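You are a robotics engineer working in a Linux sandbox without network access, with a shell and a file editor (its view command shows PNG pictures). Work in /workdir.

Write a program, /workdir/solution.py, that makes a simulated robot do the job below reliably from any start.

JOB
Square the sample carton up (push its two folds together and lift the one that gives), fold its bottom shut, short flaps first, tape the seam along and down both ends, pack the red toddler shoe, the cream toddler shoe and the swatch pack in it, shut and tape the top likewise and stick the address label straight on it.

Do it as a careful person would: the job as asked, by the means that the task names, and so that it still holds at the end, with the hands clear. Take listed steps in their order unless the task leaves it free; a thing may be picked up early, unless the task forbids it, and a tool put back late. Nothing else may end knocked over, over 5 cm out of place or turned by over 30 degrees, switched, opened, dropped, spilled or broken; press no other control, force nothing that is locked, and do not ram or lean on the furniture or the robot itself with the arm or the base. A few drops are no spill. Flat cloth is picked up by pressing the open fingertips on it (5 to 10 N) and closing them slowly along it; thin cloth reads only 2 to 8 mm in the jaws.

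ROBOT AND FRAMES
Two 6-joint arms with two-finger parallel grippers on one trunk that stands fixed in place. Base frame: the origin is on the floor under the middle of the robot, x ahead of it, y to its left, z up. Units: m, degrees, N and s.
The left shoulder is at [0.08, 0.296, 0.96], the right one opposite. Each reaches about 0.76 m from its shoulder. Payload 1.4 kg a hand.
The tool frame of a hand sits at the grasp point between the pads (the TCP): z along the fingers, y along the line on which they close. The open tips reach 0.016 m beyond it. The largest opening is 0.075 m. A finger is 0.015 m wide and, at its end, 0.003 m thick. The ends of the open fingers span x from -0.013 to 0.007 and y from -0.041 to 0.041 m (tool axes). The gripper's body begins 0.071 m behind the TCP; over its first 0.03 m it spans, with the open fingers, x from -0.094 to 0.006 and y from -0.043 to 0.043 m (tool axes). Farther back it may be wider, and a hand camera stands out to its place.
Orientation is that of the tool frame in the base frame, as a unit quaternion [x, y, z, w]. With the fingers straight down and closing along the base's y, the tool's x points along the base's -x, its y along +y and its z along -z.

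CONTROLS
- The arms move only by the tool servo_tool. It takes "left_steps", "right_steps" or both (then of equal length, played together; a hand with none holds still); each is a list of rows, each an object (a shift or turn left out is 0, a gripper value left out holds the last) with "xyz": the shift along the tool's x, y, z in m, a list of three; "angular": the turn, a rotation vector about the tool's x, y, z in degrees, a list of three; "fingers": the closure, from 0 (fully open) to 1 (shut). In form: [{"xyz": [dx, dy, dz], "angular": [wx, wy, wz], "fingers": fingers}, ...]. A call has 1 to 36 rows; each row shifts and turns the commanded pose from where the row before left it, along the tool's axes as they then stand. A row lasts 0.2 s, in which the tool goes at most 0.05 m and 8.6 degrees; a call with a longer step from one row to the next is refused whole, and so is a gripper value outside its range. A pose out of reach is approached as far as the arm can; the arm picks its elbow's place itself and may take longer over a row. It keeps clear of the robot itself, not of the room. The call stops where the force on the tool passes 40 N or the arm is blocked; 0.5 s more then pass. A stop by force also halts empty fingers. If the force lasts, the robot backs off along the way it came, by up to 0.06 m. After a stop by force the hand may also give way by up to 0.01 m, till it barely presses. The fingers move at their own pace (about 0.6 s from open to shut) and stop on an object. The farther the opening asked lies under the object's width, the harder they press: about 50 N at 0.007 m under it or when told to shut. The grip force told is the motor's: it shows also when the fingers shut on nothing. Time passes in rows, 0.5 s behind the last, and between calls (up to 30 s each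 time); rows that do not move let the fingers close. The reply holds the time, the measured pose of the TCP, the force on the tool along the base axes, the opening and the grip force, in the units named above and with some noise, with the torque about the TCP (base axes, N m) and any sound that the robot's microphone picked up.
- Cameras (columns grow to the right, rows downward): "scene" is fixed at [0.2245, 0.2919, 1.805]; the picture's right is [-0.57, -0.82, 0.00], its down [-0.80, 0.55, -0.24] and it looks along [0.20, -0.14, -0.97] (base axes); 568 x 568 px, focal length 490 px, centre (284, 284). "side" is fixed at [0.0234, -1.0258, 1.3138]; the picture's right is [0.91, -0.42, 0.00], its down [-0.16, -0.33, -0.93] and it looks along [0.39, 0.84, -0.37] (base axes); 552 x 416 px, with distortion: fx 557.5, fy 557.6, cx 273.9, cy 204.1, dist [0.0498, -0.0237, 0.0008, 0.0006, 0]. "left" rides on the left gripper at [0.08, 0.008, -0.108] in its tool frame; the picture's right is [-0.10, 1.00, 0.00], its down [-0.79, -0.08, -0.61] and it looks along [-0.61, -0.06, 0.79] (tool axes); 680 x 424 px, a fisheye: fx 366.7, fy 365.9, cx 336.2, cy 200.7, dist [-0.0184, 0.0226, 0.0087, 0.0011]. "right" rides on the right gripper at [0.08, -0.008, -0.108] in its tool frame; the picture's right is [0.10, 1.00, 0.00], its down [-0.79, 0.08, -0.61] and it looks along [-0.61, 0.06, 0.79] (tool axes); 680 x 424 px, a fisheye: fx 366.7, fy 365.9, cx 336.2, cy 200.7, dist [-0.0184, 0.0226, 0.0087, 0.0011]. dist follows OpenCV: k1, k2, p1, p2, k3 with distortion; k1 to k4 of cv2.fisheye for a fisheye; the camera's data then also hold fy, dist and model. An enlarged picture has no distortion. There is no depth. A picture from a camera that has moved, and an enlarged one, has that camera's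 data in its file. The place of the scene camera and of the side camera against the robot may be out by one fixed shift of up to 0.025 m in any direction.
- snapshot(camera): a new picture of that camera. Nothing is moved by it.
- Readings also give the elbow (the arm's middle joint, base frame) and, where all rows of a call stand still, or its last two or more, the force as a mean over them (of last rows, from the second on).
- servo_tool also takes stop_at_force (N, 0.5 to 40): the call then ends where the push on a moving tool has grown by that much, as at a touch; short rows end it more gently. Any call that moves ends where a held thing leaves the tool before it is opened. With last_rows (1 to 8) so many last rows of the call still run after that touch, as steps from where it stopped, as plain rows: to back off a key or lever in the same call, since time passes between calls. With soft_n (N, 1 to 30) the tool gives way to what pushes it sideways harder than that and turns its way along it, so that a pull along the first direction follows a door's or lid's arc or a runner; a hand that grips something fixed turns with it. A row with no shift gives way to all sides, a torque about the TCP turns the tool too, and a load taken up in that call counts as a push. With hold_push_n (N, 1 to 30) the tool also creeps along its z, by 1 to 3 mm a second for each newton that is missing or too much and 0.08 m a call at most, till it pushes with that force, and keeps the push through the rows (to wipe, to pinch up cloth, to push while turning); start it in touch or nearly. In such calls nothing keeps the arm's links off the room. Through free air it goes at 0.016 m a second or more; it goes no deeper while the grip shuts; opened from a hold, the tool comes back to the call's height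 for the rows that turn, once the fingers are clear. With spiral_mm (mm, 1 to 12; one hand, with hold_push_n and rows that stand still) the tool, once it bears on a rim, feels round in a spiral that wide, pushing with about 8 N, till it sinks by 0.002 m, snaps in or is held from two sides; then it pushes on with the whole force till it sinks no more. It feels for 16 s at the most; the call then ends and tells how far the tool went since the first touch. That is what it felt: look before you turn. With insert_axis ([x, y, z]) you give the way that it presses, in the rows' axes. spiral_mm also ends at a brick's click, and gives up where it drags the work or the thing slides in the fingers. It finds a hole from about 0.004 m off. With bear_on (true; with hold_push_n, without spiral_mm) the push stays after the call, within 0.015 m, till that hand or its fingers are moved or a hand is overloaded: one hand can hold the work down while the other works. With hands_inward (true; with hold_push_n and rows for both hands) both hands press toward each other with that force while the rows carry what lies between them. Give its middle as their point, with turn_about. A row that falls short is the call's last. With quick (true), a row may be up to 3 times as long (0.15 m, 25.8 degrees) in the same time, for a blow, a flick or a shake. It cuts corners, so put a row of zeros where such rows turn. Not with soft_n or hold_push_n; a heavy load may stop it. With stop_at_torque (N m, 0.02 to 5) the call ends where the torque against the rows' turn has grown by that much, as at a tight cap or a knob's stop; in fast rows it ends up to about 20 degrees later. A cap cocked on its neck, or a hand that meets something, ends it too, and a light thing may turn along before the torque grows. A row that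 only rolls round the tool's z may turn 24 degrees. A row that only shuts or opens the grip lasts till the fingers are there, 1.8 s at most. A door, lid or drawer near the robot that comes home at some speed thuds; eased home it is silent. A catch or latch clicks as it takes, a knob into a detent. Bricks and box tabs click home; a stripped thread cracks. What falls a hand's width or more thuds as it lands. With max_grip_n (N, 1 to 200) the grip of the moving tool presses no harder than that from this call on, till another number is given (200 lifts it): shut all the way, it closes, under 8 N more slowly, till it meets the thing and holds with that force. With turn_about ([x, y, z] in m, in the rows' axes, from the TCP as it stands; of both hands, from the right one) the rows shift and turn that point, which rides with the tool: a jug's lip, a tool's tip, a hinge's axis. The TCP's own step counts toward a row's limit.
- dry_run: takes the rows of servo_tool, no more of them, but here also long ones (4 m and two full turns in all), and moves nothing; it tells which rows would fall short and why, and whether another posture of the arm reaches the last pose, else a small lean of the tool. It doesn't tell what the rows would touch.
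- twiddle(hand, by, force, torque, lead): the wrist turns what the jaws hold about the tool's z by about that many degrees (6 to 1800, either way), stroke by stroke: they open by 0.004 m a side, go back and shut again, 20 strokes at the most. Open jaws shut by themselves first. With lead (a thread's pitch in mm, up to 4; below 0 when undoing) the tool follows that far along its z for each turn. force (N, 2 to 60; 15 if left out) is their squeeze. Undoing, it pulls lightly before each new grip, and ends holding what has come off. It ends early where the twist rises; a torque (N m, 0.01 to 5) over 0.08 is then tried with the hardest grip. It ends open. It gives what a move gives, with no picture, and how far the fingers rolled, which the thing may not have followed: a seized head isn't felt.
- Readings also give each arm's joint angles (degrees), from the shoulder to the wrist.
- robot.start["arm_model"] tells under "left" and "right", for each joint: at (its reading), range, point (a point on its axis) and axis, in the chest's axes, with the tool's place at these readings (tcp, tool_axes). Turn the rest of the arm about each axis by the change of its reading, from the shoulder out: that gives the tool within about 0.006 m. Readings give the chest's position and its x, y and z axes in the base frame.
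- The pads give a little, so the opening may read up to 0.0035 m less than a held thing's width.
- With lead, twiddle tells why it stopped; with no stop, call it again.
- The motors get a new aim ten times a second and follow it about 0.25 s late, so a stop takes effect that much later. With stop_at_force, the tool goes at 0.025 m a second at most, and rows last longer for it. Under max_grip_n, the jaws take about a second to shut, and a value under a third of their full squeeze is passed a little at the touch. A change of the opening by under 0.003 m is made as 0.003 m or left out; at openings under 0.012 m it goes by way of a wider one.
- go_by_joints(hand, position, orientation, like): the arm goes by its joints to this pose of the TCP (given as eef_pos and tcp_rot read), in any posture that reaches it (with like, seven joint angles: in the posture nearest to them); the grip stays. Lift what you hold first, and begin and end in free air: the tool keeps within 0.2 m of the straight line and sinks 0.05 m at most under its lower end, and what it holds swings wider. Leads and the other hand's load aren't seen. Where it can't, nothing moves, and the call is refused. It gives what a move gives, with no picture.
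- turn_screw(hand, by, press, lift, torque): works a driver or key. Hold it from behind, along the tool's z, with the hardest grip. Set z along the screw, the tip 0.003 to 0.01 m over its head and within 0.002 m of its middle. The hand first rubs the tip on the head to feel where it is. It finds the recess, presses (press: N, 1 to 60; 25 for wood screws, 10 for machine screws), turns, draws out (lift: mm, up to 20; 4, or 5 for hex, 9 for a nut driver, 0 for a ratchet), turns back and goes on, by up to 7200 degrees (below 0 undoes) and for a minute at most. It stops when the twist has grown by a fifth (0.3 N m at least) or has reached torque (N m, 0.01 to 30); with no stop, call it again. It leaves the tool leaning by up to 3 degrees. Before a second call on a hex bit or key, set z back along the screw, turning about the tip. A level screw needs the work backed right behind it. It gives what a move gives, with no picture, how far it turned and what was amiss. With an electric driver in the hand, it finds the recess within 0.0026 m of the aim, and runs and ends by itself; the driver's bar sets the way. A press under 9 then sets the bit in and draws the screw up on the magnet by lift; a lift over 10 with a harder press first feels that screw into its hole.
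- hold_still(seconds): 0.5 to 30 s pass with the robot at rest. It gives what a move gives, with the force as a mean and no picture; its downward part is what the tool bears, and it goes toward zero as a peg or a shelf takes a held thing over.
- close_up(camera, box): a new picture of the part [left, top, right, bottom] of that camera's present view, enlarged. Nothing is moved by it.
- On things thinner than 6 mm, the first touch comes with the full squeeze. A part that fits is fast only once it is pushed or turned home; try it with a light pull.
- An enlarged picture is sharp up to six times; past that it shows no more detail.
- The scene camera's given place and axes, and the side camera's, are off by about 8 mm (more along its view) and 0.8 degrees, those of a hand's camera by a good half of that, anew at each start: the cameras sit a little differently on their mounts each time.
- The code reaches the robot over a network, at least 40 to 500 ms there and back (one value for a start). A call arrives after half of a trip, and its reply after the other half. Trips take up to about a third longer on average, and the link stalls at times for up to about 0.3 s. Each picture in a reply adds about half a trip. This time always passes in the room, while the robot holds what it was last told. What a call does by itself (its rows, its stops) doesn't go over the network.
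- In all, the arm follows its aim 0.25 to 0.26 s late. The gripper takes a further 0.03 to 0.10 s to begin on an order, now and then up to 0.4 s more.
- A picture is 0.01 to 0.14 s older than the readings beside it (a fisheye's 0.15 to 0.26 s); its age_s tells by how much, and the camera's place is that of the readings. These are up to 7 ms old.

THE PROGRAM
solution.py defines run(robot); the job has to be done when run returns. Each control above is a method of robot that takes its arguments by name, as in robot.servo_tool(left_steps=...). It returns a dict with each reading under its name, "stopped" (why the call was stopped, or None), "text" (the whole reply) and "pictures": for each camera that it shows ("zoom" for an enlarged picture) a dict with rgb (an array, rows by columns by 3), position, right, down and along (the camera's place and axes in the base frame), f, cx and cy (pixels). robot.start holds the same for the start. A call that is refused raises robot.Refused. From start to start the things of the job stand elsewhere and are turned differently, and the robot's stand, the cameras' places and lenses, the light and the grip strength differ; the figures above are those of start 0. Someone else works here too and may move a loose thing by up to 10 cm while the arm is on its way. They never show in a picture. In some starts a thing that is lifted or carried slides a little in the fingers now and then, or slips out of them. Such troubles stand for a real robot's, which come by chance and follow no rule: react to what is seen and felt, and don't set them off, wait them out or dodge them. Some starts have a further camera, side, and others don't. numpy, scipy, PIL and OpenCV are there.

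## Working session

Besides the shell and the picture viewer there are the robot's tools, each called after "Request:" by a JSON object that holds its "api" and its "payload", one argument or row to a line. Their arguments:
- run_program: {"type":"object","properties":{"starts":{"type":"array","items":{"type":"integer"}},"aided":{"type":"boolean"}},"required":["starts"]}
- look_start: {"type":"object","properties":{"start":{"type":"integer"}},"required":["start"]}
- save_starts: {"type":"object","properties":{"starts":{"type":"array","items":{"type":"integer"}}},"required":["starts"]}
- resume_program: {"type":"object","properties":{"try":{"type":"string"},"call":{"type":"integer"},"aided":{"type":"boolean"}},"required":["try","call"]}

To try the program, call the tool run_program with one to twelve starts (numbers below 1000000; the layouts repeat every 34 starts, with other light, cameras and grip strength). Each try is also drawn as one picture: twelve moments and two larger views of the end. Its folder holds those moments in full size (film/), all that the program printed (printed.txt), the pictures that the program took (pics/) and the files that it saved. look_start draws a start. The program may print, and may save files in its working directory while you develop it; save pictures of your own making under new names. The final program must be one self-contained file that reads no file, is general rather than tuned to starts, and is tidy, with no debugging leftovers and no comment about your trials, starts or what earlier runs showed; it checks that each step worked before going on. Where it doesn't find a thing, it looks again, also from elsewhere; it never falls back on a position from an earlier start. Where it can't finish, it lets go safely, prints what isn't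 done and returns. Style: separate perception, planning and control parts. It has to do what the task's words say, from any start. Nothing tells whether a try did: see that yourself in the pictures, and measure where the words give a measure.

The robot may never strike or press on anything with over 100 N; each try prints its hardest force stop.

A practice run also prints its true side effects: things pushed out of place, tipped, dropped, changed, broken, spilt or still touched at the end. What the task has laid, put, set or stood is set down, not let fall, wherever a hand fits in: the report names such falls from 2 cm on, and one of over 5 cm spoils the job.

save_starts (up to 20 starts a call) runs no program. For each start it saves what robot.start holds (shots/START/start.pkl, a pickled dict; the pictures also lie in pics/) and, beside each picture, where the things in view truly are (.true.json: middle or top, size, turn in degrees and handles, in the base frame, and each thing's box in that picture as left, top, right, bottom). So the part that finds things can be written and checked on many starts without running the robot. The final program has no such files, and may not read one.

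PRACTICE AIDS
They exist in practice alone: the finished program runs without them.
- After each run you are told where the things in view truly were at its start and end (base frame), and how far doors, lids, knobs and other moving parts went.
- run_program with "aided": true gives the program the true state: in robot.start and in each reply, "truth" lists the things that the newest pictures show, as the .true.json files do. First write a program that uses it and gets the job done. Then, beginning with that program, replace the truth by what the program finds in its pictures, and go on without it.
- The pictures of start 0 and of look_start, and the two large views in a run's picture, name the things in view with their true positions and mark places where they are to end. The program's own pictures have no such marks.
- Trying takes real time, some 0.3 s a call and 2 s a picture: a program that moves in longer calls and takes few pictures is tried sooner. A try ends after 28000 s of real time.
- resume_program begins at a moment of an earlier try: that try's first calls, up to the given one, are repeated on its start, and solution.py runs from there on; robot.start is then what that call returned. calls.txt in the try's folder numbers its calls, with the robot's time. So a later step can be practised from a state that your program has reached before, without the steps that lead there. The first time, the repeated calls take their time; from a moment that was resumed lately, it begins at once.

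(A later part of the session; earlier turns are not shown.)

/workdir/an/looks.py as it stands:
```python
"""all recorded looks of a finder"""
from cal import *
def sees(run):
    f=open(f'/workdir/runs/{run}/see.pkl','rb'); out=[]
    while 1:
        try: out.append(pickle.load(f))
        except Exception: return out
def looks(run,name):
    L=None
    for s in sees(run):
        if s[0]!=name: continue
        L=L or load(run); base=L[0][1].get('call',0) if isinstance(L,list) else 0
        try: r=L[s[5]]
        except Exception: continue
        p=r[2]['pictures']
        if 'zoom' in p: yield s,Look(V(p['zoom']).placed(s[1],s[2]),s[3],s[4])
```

View /workdir/pics/a.png

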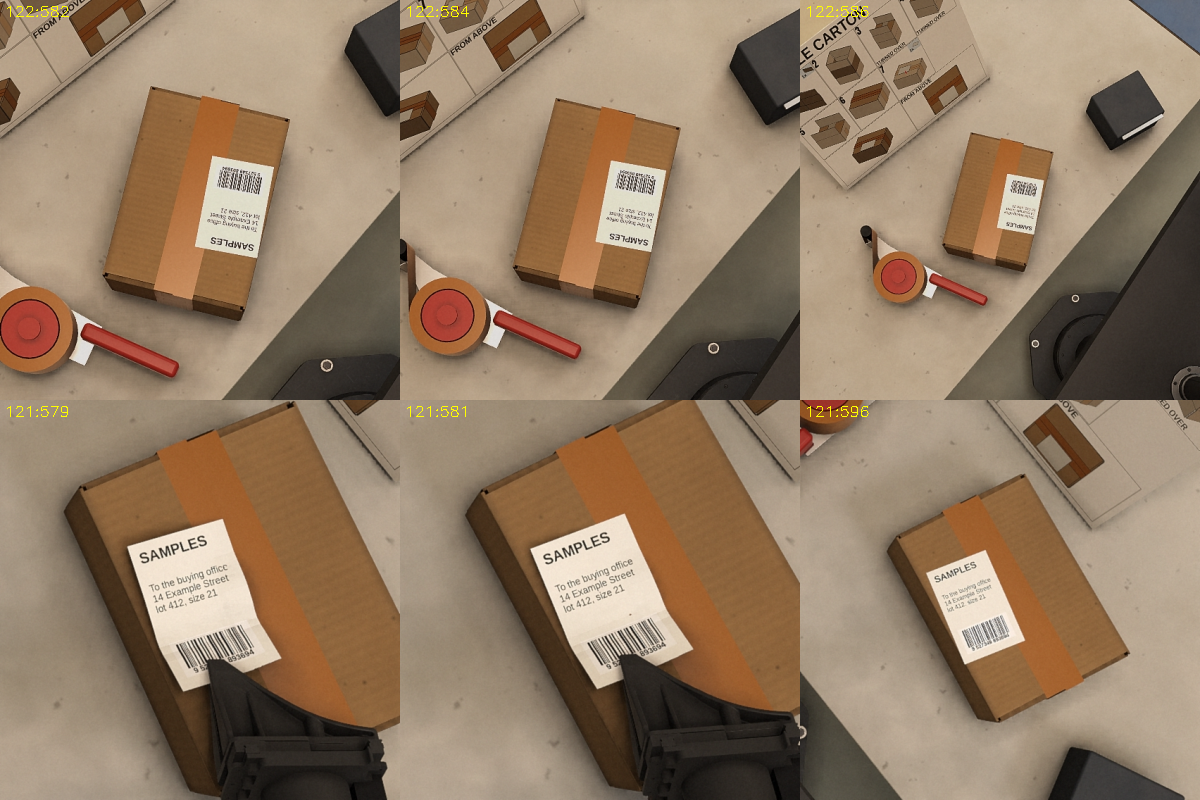

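```bash
cd /workdir; python3 - <<'E'
import cv2,glob
im=cv2.imread('/workdir/runs/067_start122/pics/586_zoom.png'); print(im.shape)
h=im.shape[0]; c=im[0:int(h*.48),0:int(h*.5)]
cv2.imwrite('/workdir/pics/a.png',cv2.resize(c,None,fx=2.4,fy=2.4,interpolation=cv2.INTER_CUBIC))
E
cat an/lab.py
```

```text
(568, 568, 3)
from looks import *
import os
for d in sorted(glob.glob('../runs/05[169]_*')+glob.glob('../runs/06[02]_*')):
    run=os.path.basename(d); S=[s for s in sees(run) if s[0]=='label over']
    if len(S)<2: continue
    L=load(run); s=S[-2]; b=s[4]; b=b[~((b[:,3]==.05)&(np.linalg.norm(b[:,:3]-s[6][0][1]['centre'],axis=1)<.08))]
    lk=Look(V(L[s[5]][2]['pictures']['zoom']).placed(s[1],s[2]),s[3],b); e=Label(**s[6][0][1]); f=find_label_over_carton(lk,e); t=s[8][1]
    e2=Label(**S[-1][6][0][1]); f2=S[-1][7] and Label(**S[-1][7][1])
    print(run,f and ('seen',((f.centre-e.centre)@e.axes*1000).round()[:2],round(wrap(f.heading-e.heading),1)),'true h',round(wrap(t['heading']-e.heading,180),1),f2 and ('end',((f2.centre-e2.centre)@e.axes*1000).round()[:2],round(wrap(f2.heading-e2.heading),1)))
```

View /workdir/pics/a.png

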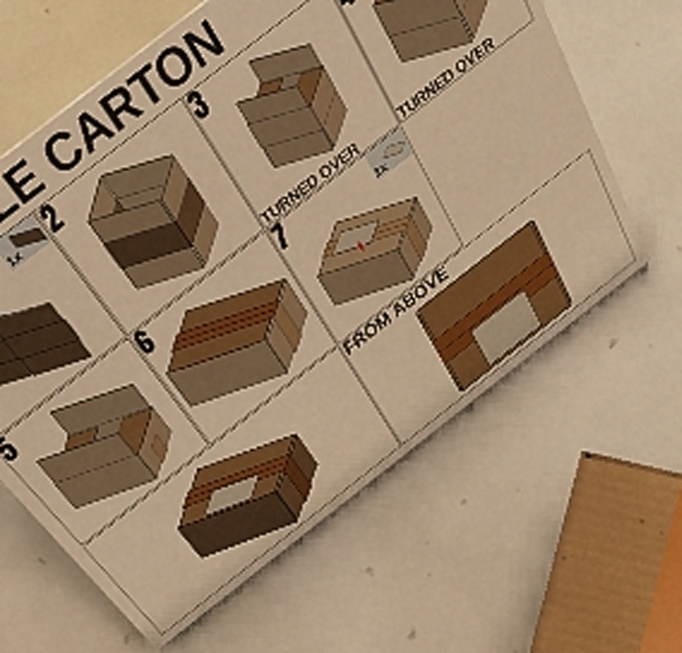

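```bash
cd /workdir && for s in 117 121 122 114 116 120; do grep '=== 15' runs/068_start$s/trace.txt; done; sed -n '/=== 15/,$p' runs/068_start121/trace.txt | cut -c1-150; cat runs/067_start121/pics/596_zoom.json | head -c 600; ls runs/067_start121
```

```text
=== 15 stick the label on (call 520, real 1546s)
=== 15 stick the label on (call 539, real 1461s)
=== 15 stick the label on (call 474, real 1482s)
=== 15 stick the label on (call 485, real 1406s)
=== 15 stick the label on (call 626, real 1908s)
=== 15 stick the label on (call 480, real 1486s)
=== 15 stick the label on (call 539, real 1461s)
540 1412s follow.travel.stand_aside l[-2 -1 -3] r[0 -1 3] b:-,-,-,- t:-,-,-,-  
   pic 541 close_up scene
   SEE label [390 -407] -156.8 err [-4 -2] -0.8  
   PLAN strain 0.39
542 1417s follow.travel.stand_aside l[-2 -1 3] b:-,-,-,- t:-,-,-,-  
543 1424s follow.travel.come       r[0 0 2] c[418 -116 792] h57 t89 w88 b:89,-,90,90 t:90,-,90,90  
544 1426s come.grasp               r[2 1 3] c[418 -116 792] h57 t89 w88 b:89,-,90,90 t:90,-,90,90  
545 1427s settle.come.grasp        r[-3 5 -2] c[418 -116 792] h57 t89 w88 b:89,-,90,90 t:90,-,90,90  
546 1428s settle.come.grasp        r[4 -6 4] c[418 -116 792] h57 t89 w88 b:89,-,90,90 t:90,-,90,90  
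547 1430s grasp.GRASP              r[-5 5 -4] c[418 -116 792] h57 t89 w88 b:89,-,90,90 t:90,-,90,90  
548 1431s settle.grasp             r[1 -2 0] c[418 -116 792] h57 t89 w88 b:89,-,90,90 t:90,-,90,90  
549 grip right 0.000 -> 0.0006 ('address label', True, 'in tool', '[1 24 58]', 'at', '[397 -404 826]', -66.0, 1)
551 1438s lift.take2.stick_label.LIFT r[-1 1 -3] c[418 -116 792] h57 t89 w88 b:89,-,90,90 t:90,-,90,90 H[-1 -9 62] y-71 t45 
552 1443s follow.travel.come       r[0 2 6] c[418 -116 792] h57 t89 w88 b:89,-,90,90 t:90,90,90,90 H[-2 -10 62] y-37 t46 
553 1444s settle.come.stick_label  r[1 0 0] c[418 -116 792] h57 t89 w88 b:89,-,90,90 t:90,90,90,90 H[-2 -10 63] y-37 t45 
   pic 554 close_up scene
555 1448s stick_label.LAY          r[-7 -1 -7] c[427 -114 792] h60 t89 w88 b:89,89,90,90 t:90,90,90,90 H[-4 22 58] y-36 t2 
556 1449s settle.stick_label       r[-7 -1 -7] c[428 -114 792] h60 t89 w88 b:89,89,90,90 t:90,90,90,90 H[-4 22 57] y-36 t2 
557 1451s settle.stick_label       r[-7 -1 -8] c[428 -114 792] h60 t89 w88 b:89,89,90,90 t:90,90,90,90 H[-3 23 58] y-37 t4 
   pic 558 close_up scene
   SEE label over [-10 -28  z10 t4 [397 -99] -125.6 err [-2 -3] 1.4  
559 1453s stick_label.GO           r[-6 -1 -8] c[416 -109 792] h63 t89 w88 b:89,89,90,90 t:90,90,90,90 H[-5 22 58] y-34 t2 
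   pic 560 close_up scene
   SEE label over [-5 -40  z9 t2 [384 -96] -123.8 err [-2 -3] 0.2  
561 1454s stick_label.TOUCH.GO     r[-4 -2 -10]f2 c[416 -109 792] h63 t89 w88 b:89,89,90,90 t:90,90,90,90 H[-8 22 58] y-34 t1 
563 1465s follow.travel.come       l[0 1 -1] c[416 -108 792] h63 t89 w88 b:89,-,90,90 t:90,90,90,90 H[-8 23 58] y-34 t0 
564 1467s come.stick_label.GO      l[0 -4 3] c[416 -108 792] h63 t89 w88 b:89,89,90,- t:89,89,90,90 H[-8 23 58] y-34 t0 
565 1468s settle.come.stick_label.GO l[-3 1 -2] c[416 -108 792] h63 t89 w89 b:89,89,90,- t:89,89,90,90 H[-8 23 58] y-34 t0 
566 1469s settle.come.stick_label.GO l[1 -3 5] c[416 -108 792] h63 t89 w89 b:89,89,90,- t:89,89,90,90 H[-8 23 58] y-34 t0 
567 1471s stick_label.PIN.GO       l[1 -2 -1]f6 c[415 -108 792] h63 t89 w89 b:89,89,90,- t:89,89,90,90 H[-8 23 58] y-34 t0 
568 grip right 0.011 -> 0.0107 ('address label', True, 'in tool', '[-8 25 57]', 'at', '[384 -94 850]', -34.0, 0)
569 1477s stick_label.GO           r[11 3 11] c[415 -109 792] h63 t89 w89 b:-,89,90,90 t:89,89,90,90  
571 1491s stick_label.GO.DAB       l[3 1 -1] c[415 -109 792] h63 t89 w88 b:89,89,90,90 t:89,89,90,90  
572 1498s follow.travel.stand_aside l[1 3 -1] r[-1 2 -1] b:-,-,-,- t:89,-,-,-  
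   pic 573 close_up scene
   SEE carton 0.1s [413 -112] -117.2   
   pic 574 close_up scene
   SEE label over [-1 -35  z-1 t0 [381 -97] -124.9 err [-2 -2] -0.9  
!! done 1498.4
{"position": [0.2068, -0.0455, 1.8354], "right": [0.7635, -0.6459, 0.0], "down": [-0.634, -0.7494, -0.1911], "along": [0.1234, 0.1459, -0.9816], "f": 1178.8, "cx": -20.9, "cy": 185.5, "age_s": 0.098}calls.txt
film
film.png
pics
printed.txt
solution.py
```

```bash
cd /workdir && for d in runs/064_start* runs/068_start*; do echo -n "${d:5}: "; sed -n '/=== 15/,$p' $d/trace.txt | grep -E "come.stick_label +r|LAY|TOUCH|stick_label.GO +r|DAB|label over" | sed -E 's/.*label over (\[[^z]*) z.*\] (-?[0-9.]+) err.*/S\1]/; s/^[0-9]+ +[0-9]+s [a-z_.]*([A-Z]*)[A-Z.]* +[lr](\[[^]]*\])[^ ]* c\[([-0-9]+) ([-0-9]+) [0-9]+\] h(-?[0-9]+).*/\1\2h\5/; s/^[0-9]+ .*//' | tr '\n' ' '; echo; done
```

```text
064_start104: [0 0 1]h61 LAY[1 -1 -7]h61 S[-17 -42 ] GO[3 -1 -5]h60 S[-20 -43 ] TOUCH[3 -1 -8]h60 GO[0 1 12]h60 GO[-2 1 -4]h60 S[-15 -40 ] 
064_start105: LAY[2 -1 -6]h69 S[-4 -36 ] GO[-5 -1 -4]h69 S[-3 -37 ] TOUCH[-5 0 -8]h69 GO[-1 4 8]h69 GO[1 0 4]h69 S[0 -35 ] 
064_start106: 
064_start107: [0 0 -1]h75 LAY[0 -3 -9]h75 S[-6 -52 ] TOUCH[0 -2 -11]h75 GO[0 2 16]h75 DAB[-3 0 -5]h75 S[-4 -52 ] 
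064_start108: LAY[2 -5 -7]h107 S[-6 -35 ] GO[-5 -1 -5]h111 S[3 -31 ] TOUCH[-5 -1 -7]h111 GO[-1 4 6]h110 GO[-2 1 -7]h110 S[-4 -37 ] 
064_start109: 
064_start110: 
064_start111: LAY[0 -1 -8]h56 S[-12 -34 ] GO[-1 0 -7]h56 S[-11 -32 ] TOUCH[-1 -1 -9]h56 GO[1 2 11]h56 GO[2 1 -3]h56 S[-9 -31 ] 
064_start112: [-1 2 2]h53 [1 0 2]h53 LAY[0 -3 -7]h53 S[-9 -50 ] GO[1 0 -5]h53 S[-9 -47 ] TOUCH[1 -1 -9]h53 GO[-3 2 6]h53 GO[1 1 -1]h53 S[-7 -46 ] 
064_start89: LAY[4 -1 -3]h67 S[2 -40 ] TOUCH[-2 -2 -6]h66 GO[-1 1 5]h66 DAB[0 0 -1]h66 S[5 -39 ] 
064_start98: [0 -1 -2]h115 [-3 2 0]h115 LAY[3 1 2]h115 S[0 -44 ] GO[3 -2 1]h113 S[-3 -38 ] TOUCH[2 -2 -1]h112 GO[-3 -1 -2]h112 GO[2 -1 3]h112 S[1 -48 ] 
064_start99: LAY[-2 -1 -8]h58 S[-10 -26 ] TOUCH[-3 -3 -10]h58 GO[4 -1 7]h58 DAB[-1 1 -3]h58 S[-8 -26 ] 
068_start114: LAY[1 -3 -7]h63 S[5 -49 ] GO[9 -4 -4]h62 S[2 -51 ] TOUCH[8 -4 -8]h61 GO[-5 1 9]h62 GO[2 0 -7]h62 S[7 -49 ] 
068_start116: LAY[1 -1 -7]h62 S[-3 -53 ] GO[1 -1 -5]h62 S[-3 -51 ] TOUCH[0 -2 -9]h62 GO[2 0 9]h62 GO[4 -2 1]h62 S[0 -51 ] 
068_start117: LAY[0 -2 -6]h57 S[-6 -35 ] GO[-10 0 -5]h63 S[-7 -27 ] GO[-7 0 -6]h65 TOUCH[-7 1 -8]h66 GO[8 1 11]h65 GO[0 -1 0]h65 S[9 -39 ] 
068_start120: [1 0 2]h68 LAY[0 -2 -3]h68 S[7 -46 ] GO[4 -1 -3]h67 S[-2 -50 ] TOUCH[4 -1 -5]h66 GO[-1 -1 5]h66 GO[-1 -1 -4]h66 S[5 -44 ] 
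068_start121: [1 0 0]h57 LAY[-7 -1 -7]h60 S[-10 -28 ] GO[-6 -1 -8]h63 S[-5 -40 ] TOUCH[-4 -2 -10]h63 GO[11 3 11]h63 GO[3 1 -1]h63 S[-1 -35 ] 
068_start122: [-1 0 -1]h112 LAY[1 0 -1]h113 S[-3 -50 ] GO[1 0 -2]h110 S[-7 -48 ] TOUCH[-1 -1 -5]h109 GO[-1 0 1]h108 GO[-2 0 -4]h108 S[1 -52 ] 
```

```bash
cd /workdir && cat > solution.py <<'E'
def run(robot):
    print(robot.start['text'][:1500])
    for c in ('scene','left','right','side'):
        try: robot.snapshot(camera=c)
        except Exception as e: print(e)
E
```

```text
(no output)
```

Request:
{"api": "resume_program", "payload": {
  "try": "067_start121",
  "call": 536,
  "aided": true
}}

```text
start 121: the program ran to its end; ended at 1382 s after 4 calls; force stops 1, the hardest at 40 N; side effects: none; picture: runs/071_start121/film.png
truly, at the start (base frame, m): toddler shoe middle [0.409, 0.349, 0.762], turned 2.0 degrees; sample carton inside top [0.442, 0.053, 0.828], turned -116.0 degrees; toddler shoe middle [0.435, 0.478, 0.763], turned -149.0 degrees; swatch pack middle [0.58, 0.446, 0.752], turned 51.0 degrees; address label middle [0.394, -0.405, 0.815], turned -66.0 degrees; label feeder middle [0.418, -0.394, 0.777], turned -66.0 degrees; sample carton right wall middle [0.393, -0.152, 0.745], turned to 2.0 degrees (shut 90.0, open 0.0); sample carton right bottom flap middle [0.312, -0.112, 0.745], turned to -0.0 degrees (shut 90.0, open 0.0); sample carton back wall middle [0.408, -0.12, 0.752], turned to 178.0 degrees (shut 90.0, open 0.0); sample carton back top flap middle [0.493, -0.16, 0.752], turned to 0.0 degrees (shut 90.0, open 0.0); sample carton back bottom flap middle [0.324, -0.079, 0.752], turned to 0.0 degrees (shut 90.0, open 0.0); cream jar middle [0.3,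 -0.753, 0.763], turned -91.0 degrees; buffing brush middle [0.376, -0.79, 0.761], turned -87.0 degrees
truly, at the end (base frame, m): sample carton middle [0.409, -0.1, 0.792], turned 77.0 degrees; address label middle [0.451, -0.103, 0.845], turned -19.0 degrees; sample carton front top flap middle [0.451, -0.11, 0.843], turned to 90.1 degrees (shut 90.0, open 0.0); sample carton left top flap middle [0.476, -0.197, 0.839], turned to 89.9 degrees (shut 90.0, open 0.0); sample carton back top flap middle [0.535, -0.131, 0.843], turned to 90.2 degrees (shut 90.0, open 0.0); sample carton left wall middle [0.466, -0.239, 0.792], turned to 90.8 degrees (shut 90.0, open 0.0); sample carton right top flap middle [0.51, -0.044, 0.839], turned to 89.9 degrees (shut 90.0, open 0.0); sample carton front bottom flap middle [0.451, -0.11, 0.742], turned to 90.0 degrees (shut 90.0, open 0.0); sample carton right wall middle [0.52, -0.002, 0.792], turned to 90.8 degrees (shut 90.0, open 0.0); label feeder middle [0.418, -0.394, 0.777], turned -66.0 degrees; red tape gun middle [0.473, 0.219, 0.769], turned 6.0 degrees; carton leaflet middle [0.771, 0.068, 0.873], turned -94.0 degrees
truly, parts that move: sample carton right wall turns from 90 (shut) to 0 (open) degrees: 2 at the start, 2 to 135 on the way, 90.8 at the end; sample carton right bottom flap turns from 90 (shut) to 0 (open) degrees: -0 at the start, -0.1 to 157.3 on the way, 89.7 at the end; sample carton back wall turns from 90 (shut) to 0 (open) degrees: 178 at the start, 45 to 178 on the way, 89.2 at the end; sample carton back top flap turns from 90 (shut) to 0 (open) degrees: 0 at the start, -2.2 to 90.3 on the way, 90.2 at the end; sample carton back bottom flap turns from 90 (shut) to 0 (open) degrees: 0 at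 the start, -2.8 to 90.8 on the way, 90 at the end; sample carton front bottom flap turns from 90 (shut) to 0 (open) degrees: 0 at the start, 0 to 90.6 on the way, 90 at the end; sample carton left bottom flap turns from 90 (shut) to 0 (open) degrees: 0 at the start, 0 to 165.9 on the way, 89.7 at the end; sample carton left wall turns from 90 (shut) to 0 (open) degrees: 2 at the start, 2 to 135 on the way, 90.8 at the end
time: 1381.6
left_eef_pos: [0.4413, -0.1316, 0.8644]
left_tcp_rot: [0.746, 0.553, -0.308, 0.208]
left_contact_force: [-3.4, 3.7, 0.0]
left_wrist_torque: [-0.01, -0.04, -0.01]
left_grip_width: 0.04
left_gripper_force: 0.0
left_joint angles: [40.8, 69.8, 0.0, 26.3, 64.7, 50.0, -59.0]
left_elbow: [0.263, 0.125, 1.051]
right_eef_pos: [0.3587, -0.2229, 0.8963]
right_tcp_rot: [0.249, 0.835, 0.464, 0.159]
right_contact_force: [-0.9, 0.1, 0.2]
right_wrist_torque: [0.02, 0.0, -0.02]
right_grip_width: 0.0113
right_gripper_force: 0.0
right_joint angles: [-14.1, 4.5, 0.0, 143.4, 1.2, 37.3, 34.8]
right_elbow: [0.099, -0.31, 1.2228]
left joints allow a turn about the tool's z of: [50.0, 0.0]
chest position: [0.0001, -0.0001, 0.9602]
chest axes: [[1.0, 0.0, 0.0], [0.0, 1.0, 0.0], [0.0, 0.0, 1.0]]
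stops so far: 2, the hardest at 40 N
stopped in row 21 (left hand): the force on the tool passed its limit at 40 N (the readings are from after the stop); the commanded pose is now the measured one
```

```bash
cd /workdir && sed -n 58,250p src/c_planning.py && sed -n '/^def plan_shift/,/^def plan_bend/p' src/c_planning.py && sed -n 326,338p src/e_job.py
```

```text
@dataclass
class Bench:
    """What stands on the table, the table's front edge as (slope, offset), and how deep its middle is free."""
    edge: tuple
    things: dict
    depth: float = 0.42

    def beyond_edge(self, points):
        return points[..., 0] - np.polyval(self.edge, points[..., 1])

    def boxes(self, *but):
        slope, offset = self.edge
        back = Placed(np.array([offset, 0, TABLE]), -heading_of((1, slope))).block((self.depth, 1), (-0.3, 0.1), 0, 0.15)
        return [back] + [box for name, thing in self.things.items() if name not in but for box in thing.boxes()]

    def room_for(self, carton):
        """How far the carton keeps from the other things, and its footing from the table's edge."""
        flat = isinstance(carton, FlatCarton)
        length, width = (carton.HALF, HEIGHT / 2) if flat else (LENGTH / 2, HEIGHT / 2 if carton.lying else WIDTH / 2)
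        footing = carton.block((-length, length), (-width, width), 0, 0).corners()
        width += FLAP * (flat or carton.lying)
        outline = edge_points([carton.block((-length, length), (-width, width), 0.02, 0.02)])
        return [self.beyond_edge(footing).min(), min(box.distance(outline).min() for box in self.boxes()) + (0.006 if flat else -0.01)]


@dataclass
class Stroke:
    """The phases of a piece of work, each with the hands' paths.

    All of a hand but its first `bare` balls keeps off the boxes of the `work`, with a margin that is smaller by `snug`.
    """
    phases: dict
    work: list = ()
    bare: int = len(FINGER_BALLS)
    snug: float = 0.0
    load: np.ndarray = field(default_factory=NO_BALLS.copy)
    gaps: list = ()
    result: object = None
    place: object = None
    strain: float = 0.0
    cost: float = 0.0

    @property
    def sound(self):
        return self.strain < 0.8

    def tracks(self):
        """Each hand's aims through all phases, in step."""
        tracks = {hand: [] for paths in self.phases.values() for hand in paths}
        for paths in self.phases.values():
            count = max(len(path) for path in paths.values())
            for hand, track in tracks.items():
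                path = paths.get(hand) or track[-1:] or next(later[hand][:1] for later in self.phases.values() if hand in later)
                track += path + path[-1:] * (count - len(path))
        return tracks

    def strains(self, boxes):
        """For each aim and each limit: 0 while the margin is kept, 1 at the limit."""
        slacks, gaps, arms = [], [self.gaps], []
        for hand, track in self.tracks().items():
            joints, slack = inverse(hand, np.array([aim.tcp for aim in track]), np.array([aim.axes for aim in track]))
            balls = arm_balls(hand, joints, [aim.opening for aim in track], self.load if hand == 'left' else NO_BALLS)
            own = np.concatenate([balls[:, :len(FINGER_BALLS) + len(HAND_BALLS)], balls[:, -len(LINK_RADII):]], axis=1)
            slacks.append(slack)
            gaps += [gap_to_boxes(own, boxes), gap_to_boxes(own[:, self.bare:], self.work) + self.snug, gap_to_robot_and_table(own)]
            arms.append(balls)
        if len(arms) == 2:
            gaps.append(gap_between(*arms) - 0.004)
        return np.concatenate([1 - np.concatenate(slacks) / JOINT_MARGIN, 1 - np.concatenate(gaps) / CLEARANCE]).clip(0)


def tune(build, place, bench, movable=False, but=(), **ranges):
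    """The stroke build(place, **values) that best keeps its margins.

    Each range is (low, liked, high) or (low, liked, high, weight). With `movable`, the place is sought too.
    """
    if movable:
        ranges.update(dx=(-0.15, 0, 0.15), dy=(-0.15, 0, 0.15), turned=(-50, 0, 50))
    low, liked, high, weight = np.array([(*span, 1)[:4] for span in ranges.values()], float).T
    boxes = bench.boxes(*but)

    def stroke_for(x):
        values = dict(zip(ranges, low + x * (high - low)))
        spot = place.moved(values.pop('dx'), values.pop('dy'), values.pop('turned')) if movable else place
        stroke = build(spot, **values)
        return replace(stroke, place=spot, gaps=[*stroke.gaps, *(bench.room_for(spot) if movable else ())])

    start = np.clip((liked - low) / (high - low), 0.005, 0.995)
    best = least_squares(lambda x: np.r_[stroke_for(x).strains(boxes), weight * (x - start)], start,
                         bounds=(0, 1), max_nfev=22, ftol=0.01, xtol=0.002)
    stroke = stroke_for(best.x)
    return replace(stroke, strain=stroke.strains(boxes).max(), cost=best.cost)


def cheapest(strokes):
    return min(strokes, key=lambda stroke: stroke.cost)


def best_place(plan, carton, bench):
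    """Where the carton should stand for a plan and can be brought to, with the stroke that goes with it."""
    def rated(heading, ahead=0.0):
        stroke = plan(carton.moved(ahead, 0, wrap(heading - carton.heading)), bench, movable=True)
        way = np.r_[(stroke.place.centre - carton.centre)[:2], stroke.place.heading - carton.heading]
        rooms = np.array([bench.room_for(carton.moved(*way * share))[1] for share in np.linspace(0, 1, 7)])
        squeeze = max(min(rooms[0], CLEARANCE) - rooms.min(), 0) / CLEARANCE
        return replace(stroke, cost=stroke.cost + np.sum((way / (0.3, 0.3, 70)) ** 2) + 3 * squeeze ** 2)

    best = cheapest(map(rated, (np.clip(carton.heading, -100, -80), -115, -62)))
    for ahead, heading in itertools.product((0.02, -0.03), (-80, -103, -70)):
        if best.strain > 0.6:
            best = cheapest([best, rated(heading, ahead)])
    return best


def find_route(hand, start, goal, opening, load, boxes, other):
    """A way in joint angles that keeps off the boxes and the other arm's balls, and by how much it fails to."""
    shares = np.linspace(0, 1, 31)
    blend = np.array([np.interp(shares, (0, 1 / 3, 2 / 3, 1), row) for row in np.eye(4)]).T
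    reach = np.array([1, 1, 0.8, 0.6, 0.5, 0.4])

    def gaps(joints):
        balls = arm_balls(hand, joints, opening, load)
        return np.min([gap_to_boxes(balls[..., :-4, :], boxes), gap_between(balls, other), gap_to_robot_and_table(balls),
                       balls[..., 0, 2] - TABLE, np.linalg.norm((balls[..., -10, :3] - arm_base(hand))[..., :2], axis=-1) - 0.08], axis=0)

    ends = gaps(np.array([start, goal])) - 0.002

    def rate(knots):
        ways = blend @ knots
        away = [np.linalg.norm((ways - end) * reach, axis=-1) for end in (start, goal)]
        found, tcps = gaps(ways), forward(hand, ways)[0]
        lack = (np.minimum(np.minimum(ends[0] + away[0] / 1500, ends[1] + away[1] / 1500), 0.025) - found).clip(0)
        length = np.linalg.norm(np.diff(knots, axis=1) * reach, axis=(1, 2)) + 200 * np.linalg.norm(np.diff(tcps, axis=1), axis=-1).sum(-1)
        return (lack * (1000 + 3e5 * lack)).sum(-1) + length, lack.max(-1), (min(0.004, *ends) - found.min(-1)).clip(0)

    random = np.random.default_rng(0)
    straight = np.linspace(start, goal, 4)
    tcps, axes, _, _ = forward(hand, straight)
    tries = np.repeat(straight[None], 7, axis=0)
    tries[1:, 1:3] = [inverse(hand, np.linspace(tcps[0], tcps[3], 4) + UP * lift, axes)[0][1:3] for lift in np.linspace(0, 0.2, 6)]
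    for spread in (12, 25, 40, 12, 40, 25, 12, 6, 25, 12, 6, 3, 0):
        tries[1:, 1:3] = tries[1:, 1:3].clip(JOINT_LOW + (30, 50, 5, 5, 5, 5), JOINT_HIGH - (60, 5, 5, 5, 5, 5))
        costs, lacks, fails = rate(tries)
        best = costs.argmin()
        if lacks[best] < 0.004 and len(tries) == 7 or not spread:
            return blend @ tries[best], fails[best]
        tries = straight + (tries[best] - straight) * np.r_[1, random.uniform(0.6, 1.1, 29)][:, None, None]
        tries[1:, 1:3] += spread * (random.normal(size=(29, 1, 6)) + random.normal(size=(29, 2, 6)) / 2) * random.uniform(size=(29, 1, 6))


def aim_of(hand, joints, like):
    tcp, axes, _, _ = forward(hand, joints)
    return replace(like, point=tcp + axes @ like.at, axes=axes)


def aside(hand, swing):
    """The hand drawn back beside its shoulder, swung outward by so much."""
    return aim_of(hand, np.array([-swing, -8, 100, 76, 90, -40]), Aim(ZERO, EYE))


def hand_axes(place, hand, pitch=0.0, lean=0.0, roll=0.0):
    """Fingers down at the work: pitched away from the robot, the hand leant to its own side, its camera rolled outward."""
    side = SIDE[hand]
    return place.axes @ turn(AHEAD, pitch) @ turn(LEFTWARD, -side * lean) @ yaw(-side * roll) @ FINGERS_DOWN


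def both(aim, *keys, hands=tuple(SIDE)):
    return {hand: [aim(hand, *key) for key in keys] for hand in hands}


def of_hand(hand, left, right):
    return left if hand == 'left' else right


# --- Looking with the hands ---

def line_of_sight(distance):
    return np.array([0.08, 0, -0.108]) + distance * np.array([-0.42, 0, 0.91])


def plan_peek(spot, bench, work):
    """The nearer hand's camera looks down on a spot of the table."""
    hand = 'left' if spot[1] > 0 else 'right'

    def build(place, distance, **angles):
        aim = Aim(place.centre, hand_axes(place, hand, **angles), FULL_OPENING, at=line_of_sight(distance))
        return Stroke({'come': {hand: [aim]}}, [UNSEEN_THINGS, *work], 0)

    return tune(build, Placed(at_height(spot, TABLE), -90), bench, distance=(0.28, 0.42, 0.48), pitch=(-20, 0, 40), lean=(-30, 0, 30))


def plan_sight(flat, bench, pitch, lean, roll):
def plan_shift(carton, bench, goal):
    """Both hands squeeze two opposite walls and take the carton toward the goal, as far round as they can."""
    def build(carton, quarters, most, share, **angles):
        half = (WIDTH if quarters % 2 else LENGTH) / 2 + 0.006
        height = carton.middle[2] if carton.lying else carton.rim - 0.028
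        lift = 0.012 if carton.lower == OPEN else 0.003

        def state(part):
            return carton.moved(*(goal.centre - carton.centre)[:2] * part, most * part * share)

        def aim(hand, part, up, gap, force):
            frame = Placed(state(part).centre, state(part).heading + 90 * quarters)
            lean = angles[hand + '_lean'] * (1 - part) + angles[hand + '_last_lean'] * part
            return Aim(frame.spot(-SIDE[hand] * (half + gap), 0, height + up), hand_axes(frame, hand, angles[hand + '_pitch'], lean),
                       push=frame.along * SIDE[hand] * force)

        phases = {'come': both(aim, (0, 0.04, 0.035, 0), (0, 0, 0.02, 0)),
                  'squeeze': both(aim, (0, 0, 0, 0), (0, 0, 0, 7)),
                  'work': both(aim, *[(part, lift, 0, 7) for part in np.linspace(0, 1, 9)], (1, -0.002, 0, 7)),
                  'ease': both(aim, (1, 0, 0, 0), (1, 0, 0.02, 0)),
                  'go': both(aim, (1, 0.04, 0.035, 0))}
        return Stroke(phases, result=state(1))

    least = 12 if carton.upper == SHUT else 24
    angles = {f'{hand}_{name}': span for hand in SIDE for name, span in (
        ('pitch', (-35, 10, 55, 0.5)), ('lean', (least, 30, 55, 0.5)), ('last_lean', (least, 30, 55, 0.5)))}
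    whole, strokes = goal.heading - carton.heading, []
    for quarters in range(0, 4, 2 if carton.lying else 1):
        line = wrap(carton.heading + 90 * quarters + 75) - 75
        if abs(line + 75) < (90 if carton.lying else 62):
            most = np.clip(line + whole, min(line, -135), max(line, -20)) - line
            stroke = tune(partial(build, quarters=quarters, most=most), carton, bench, share=(0, 1, 1, 3), **angles)
            strokes.append(replace(stroke, cost=stroke.cost + abs(goal.heading - stroke.result.heading) / 15))
    return cheapest(strokes)


def turning_spot(liked, bench):
    """The nearest spot at which the carton can turn without sweeping into anything."""
    boxes, radius = bench.boxes(), math.hypot(LENGTH, WIDTH) / 2 + CLEARANCE

    def lacks(shift):
        spot = at_height(liked[:2] + shift, TABLE + 0.02)
        return [5 * max(radius - box.distance(spot), 0) for box in boxes] + list(shift)

    return liked + (*least_squares(lacks, np.zeros(2), bounds=(-0.05, 0.05), x_scale=0.01).x, 0)


# --- Flaps ---

OUTER_CORNER = np.array([0.005, 0, 0.016])
LONG_FLAP_FORCES = ((0, 0), (3, 3), (8, 5.5), (15, 8), (30, 8.5), (45, 8), (60, 7), (75, 6.5), (90, 7))
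LONG_FLAP_POSTURES = {'left_pitch': (10, 30, 40), 'right_pitch': (0, 12, 30), 'left_lean': (30, 42, 50), 'right_lean': (25, 42, 50)}


def plan_bend(carton, bench):

    # --- Moving the carton ---

    def handle(self, stroke):
        """Plays a stroke that needs no feeling, and looks at what came of it."""
        come, *work, go = stroke.phases.values()
        self.come(come)
        self.hoped = [stroke.result]
        for paths in work:
            self.arms.work(paths)
        self.arms.move(go, step=0.02)
        self.see_carton(stroke.result, self.carton)
```

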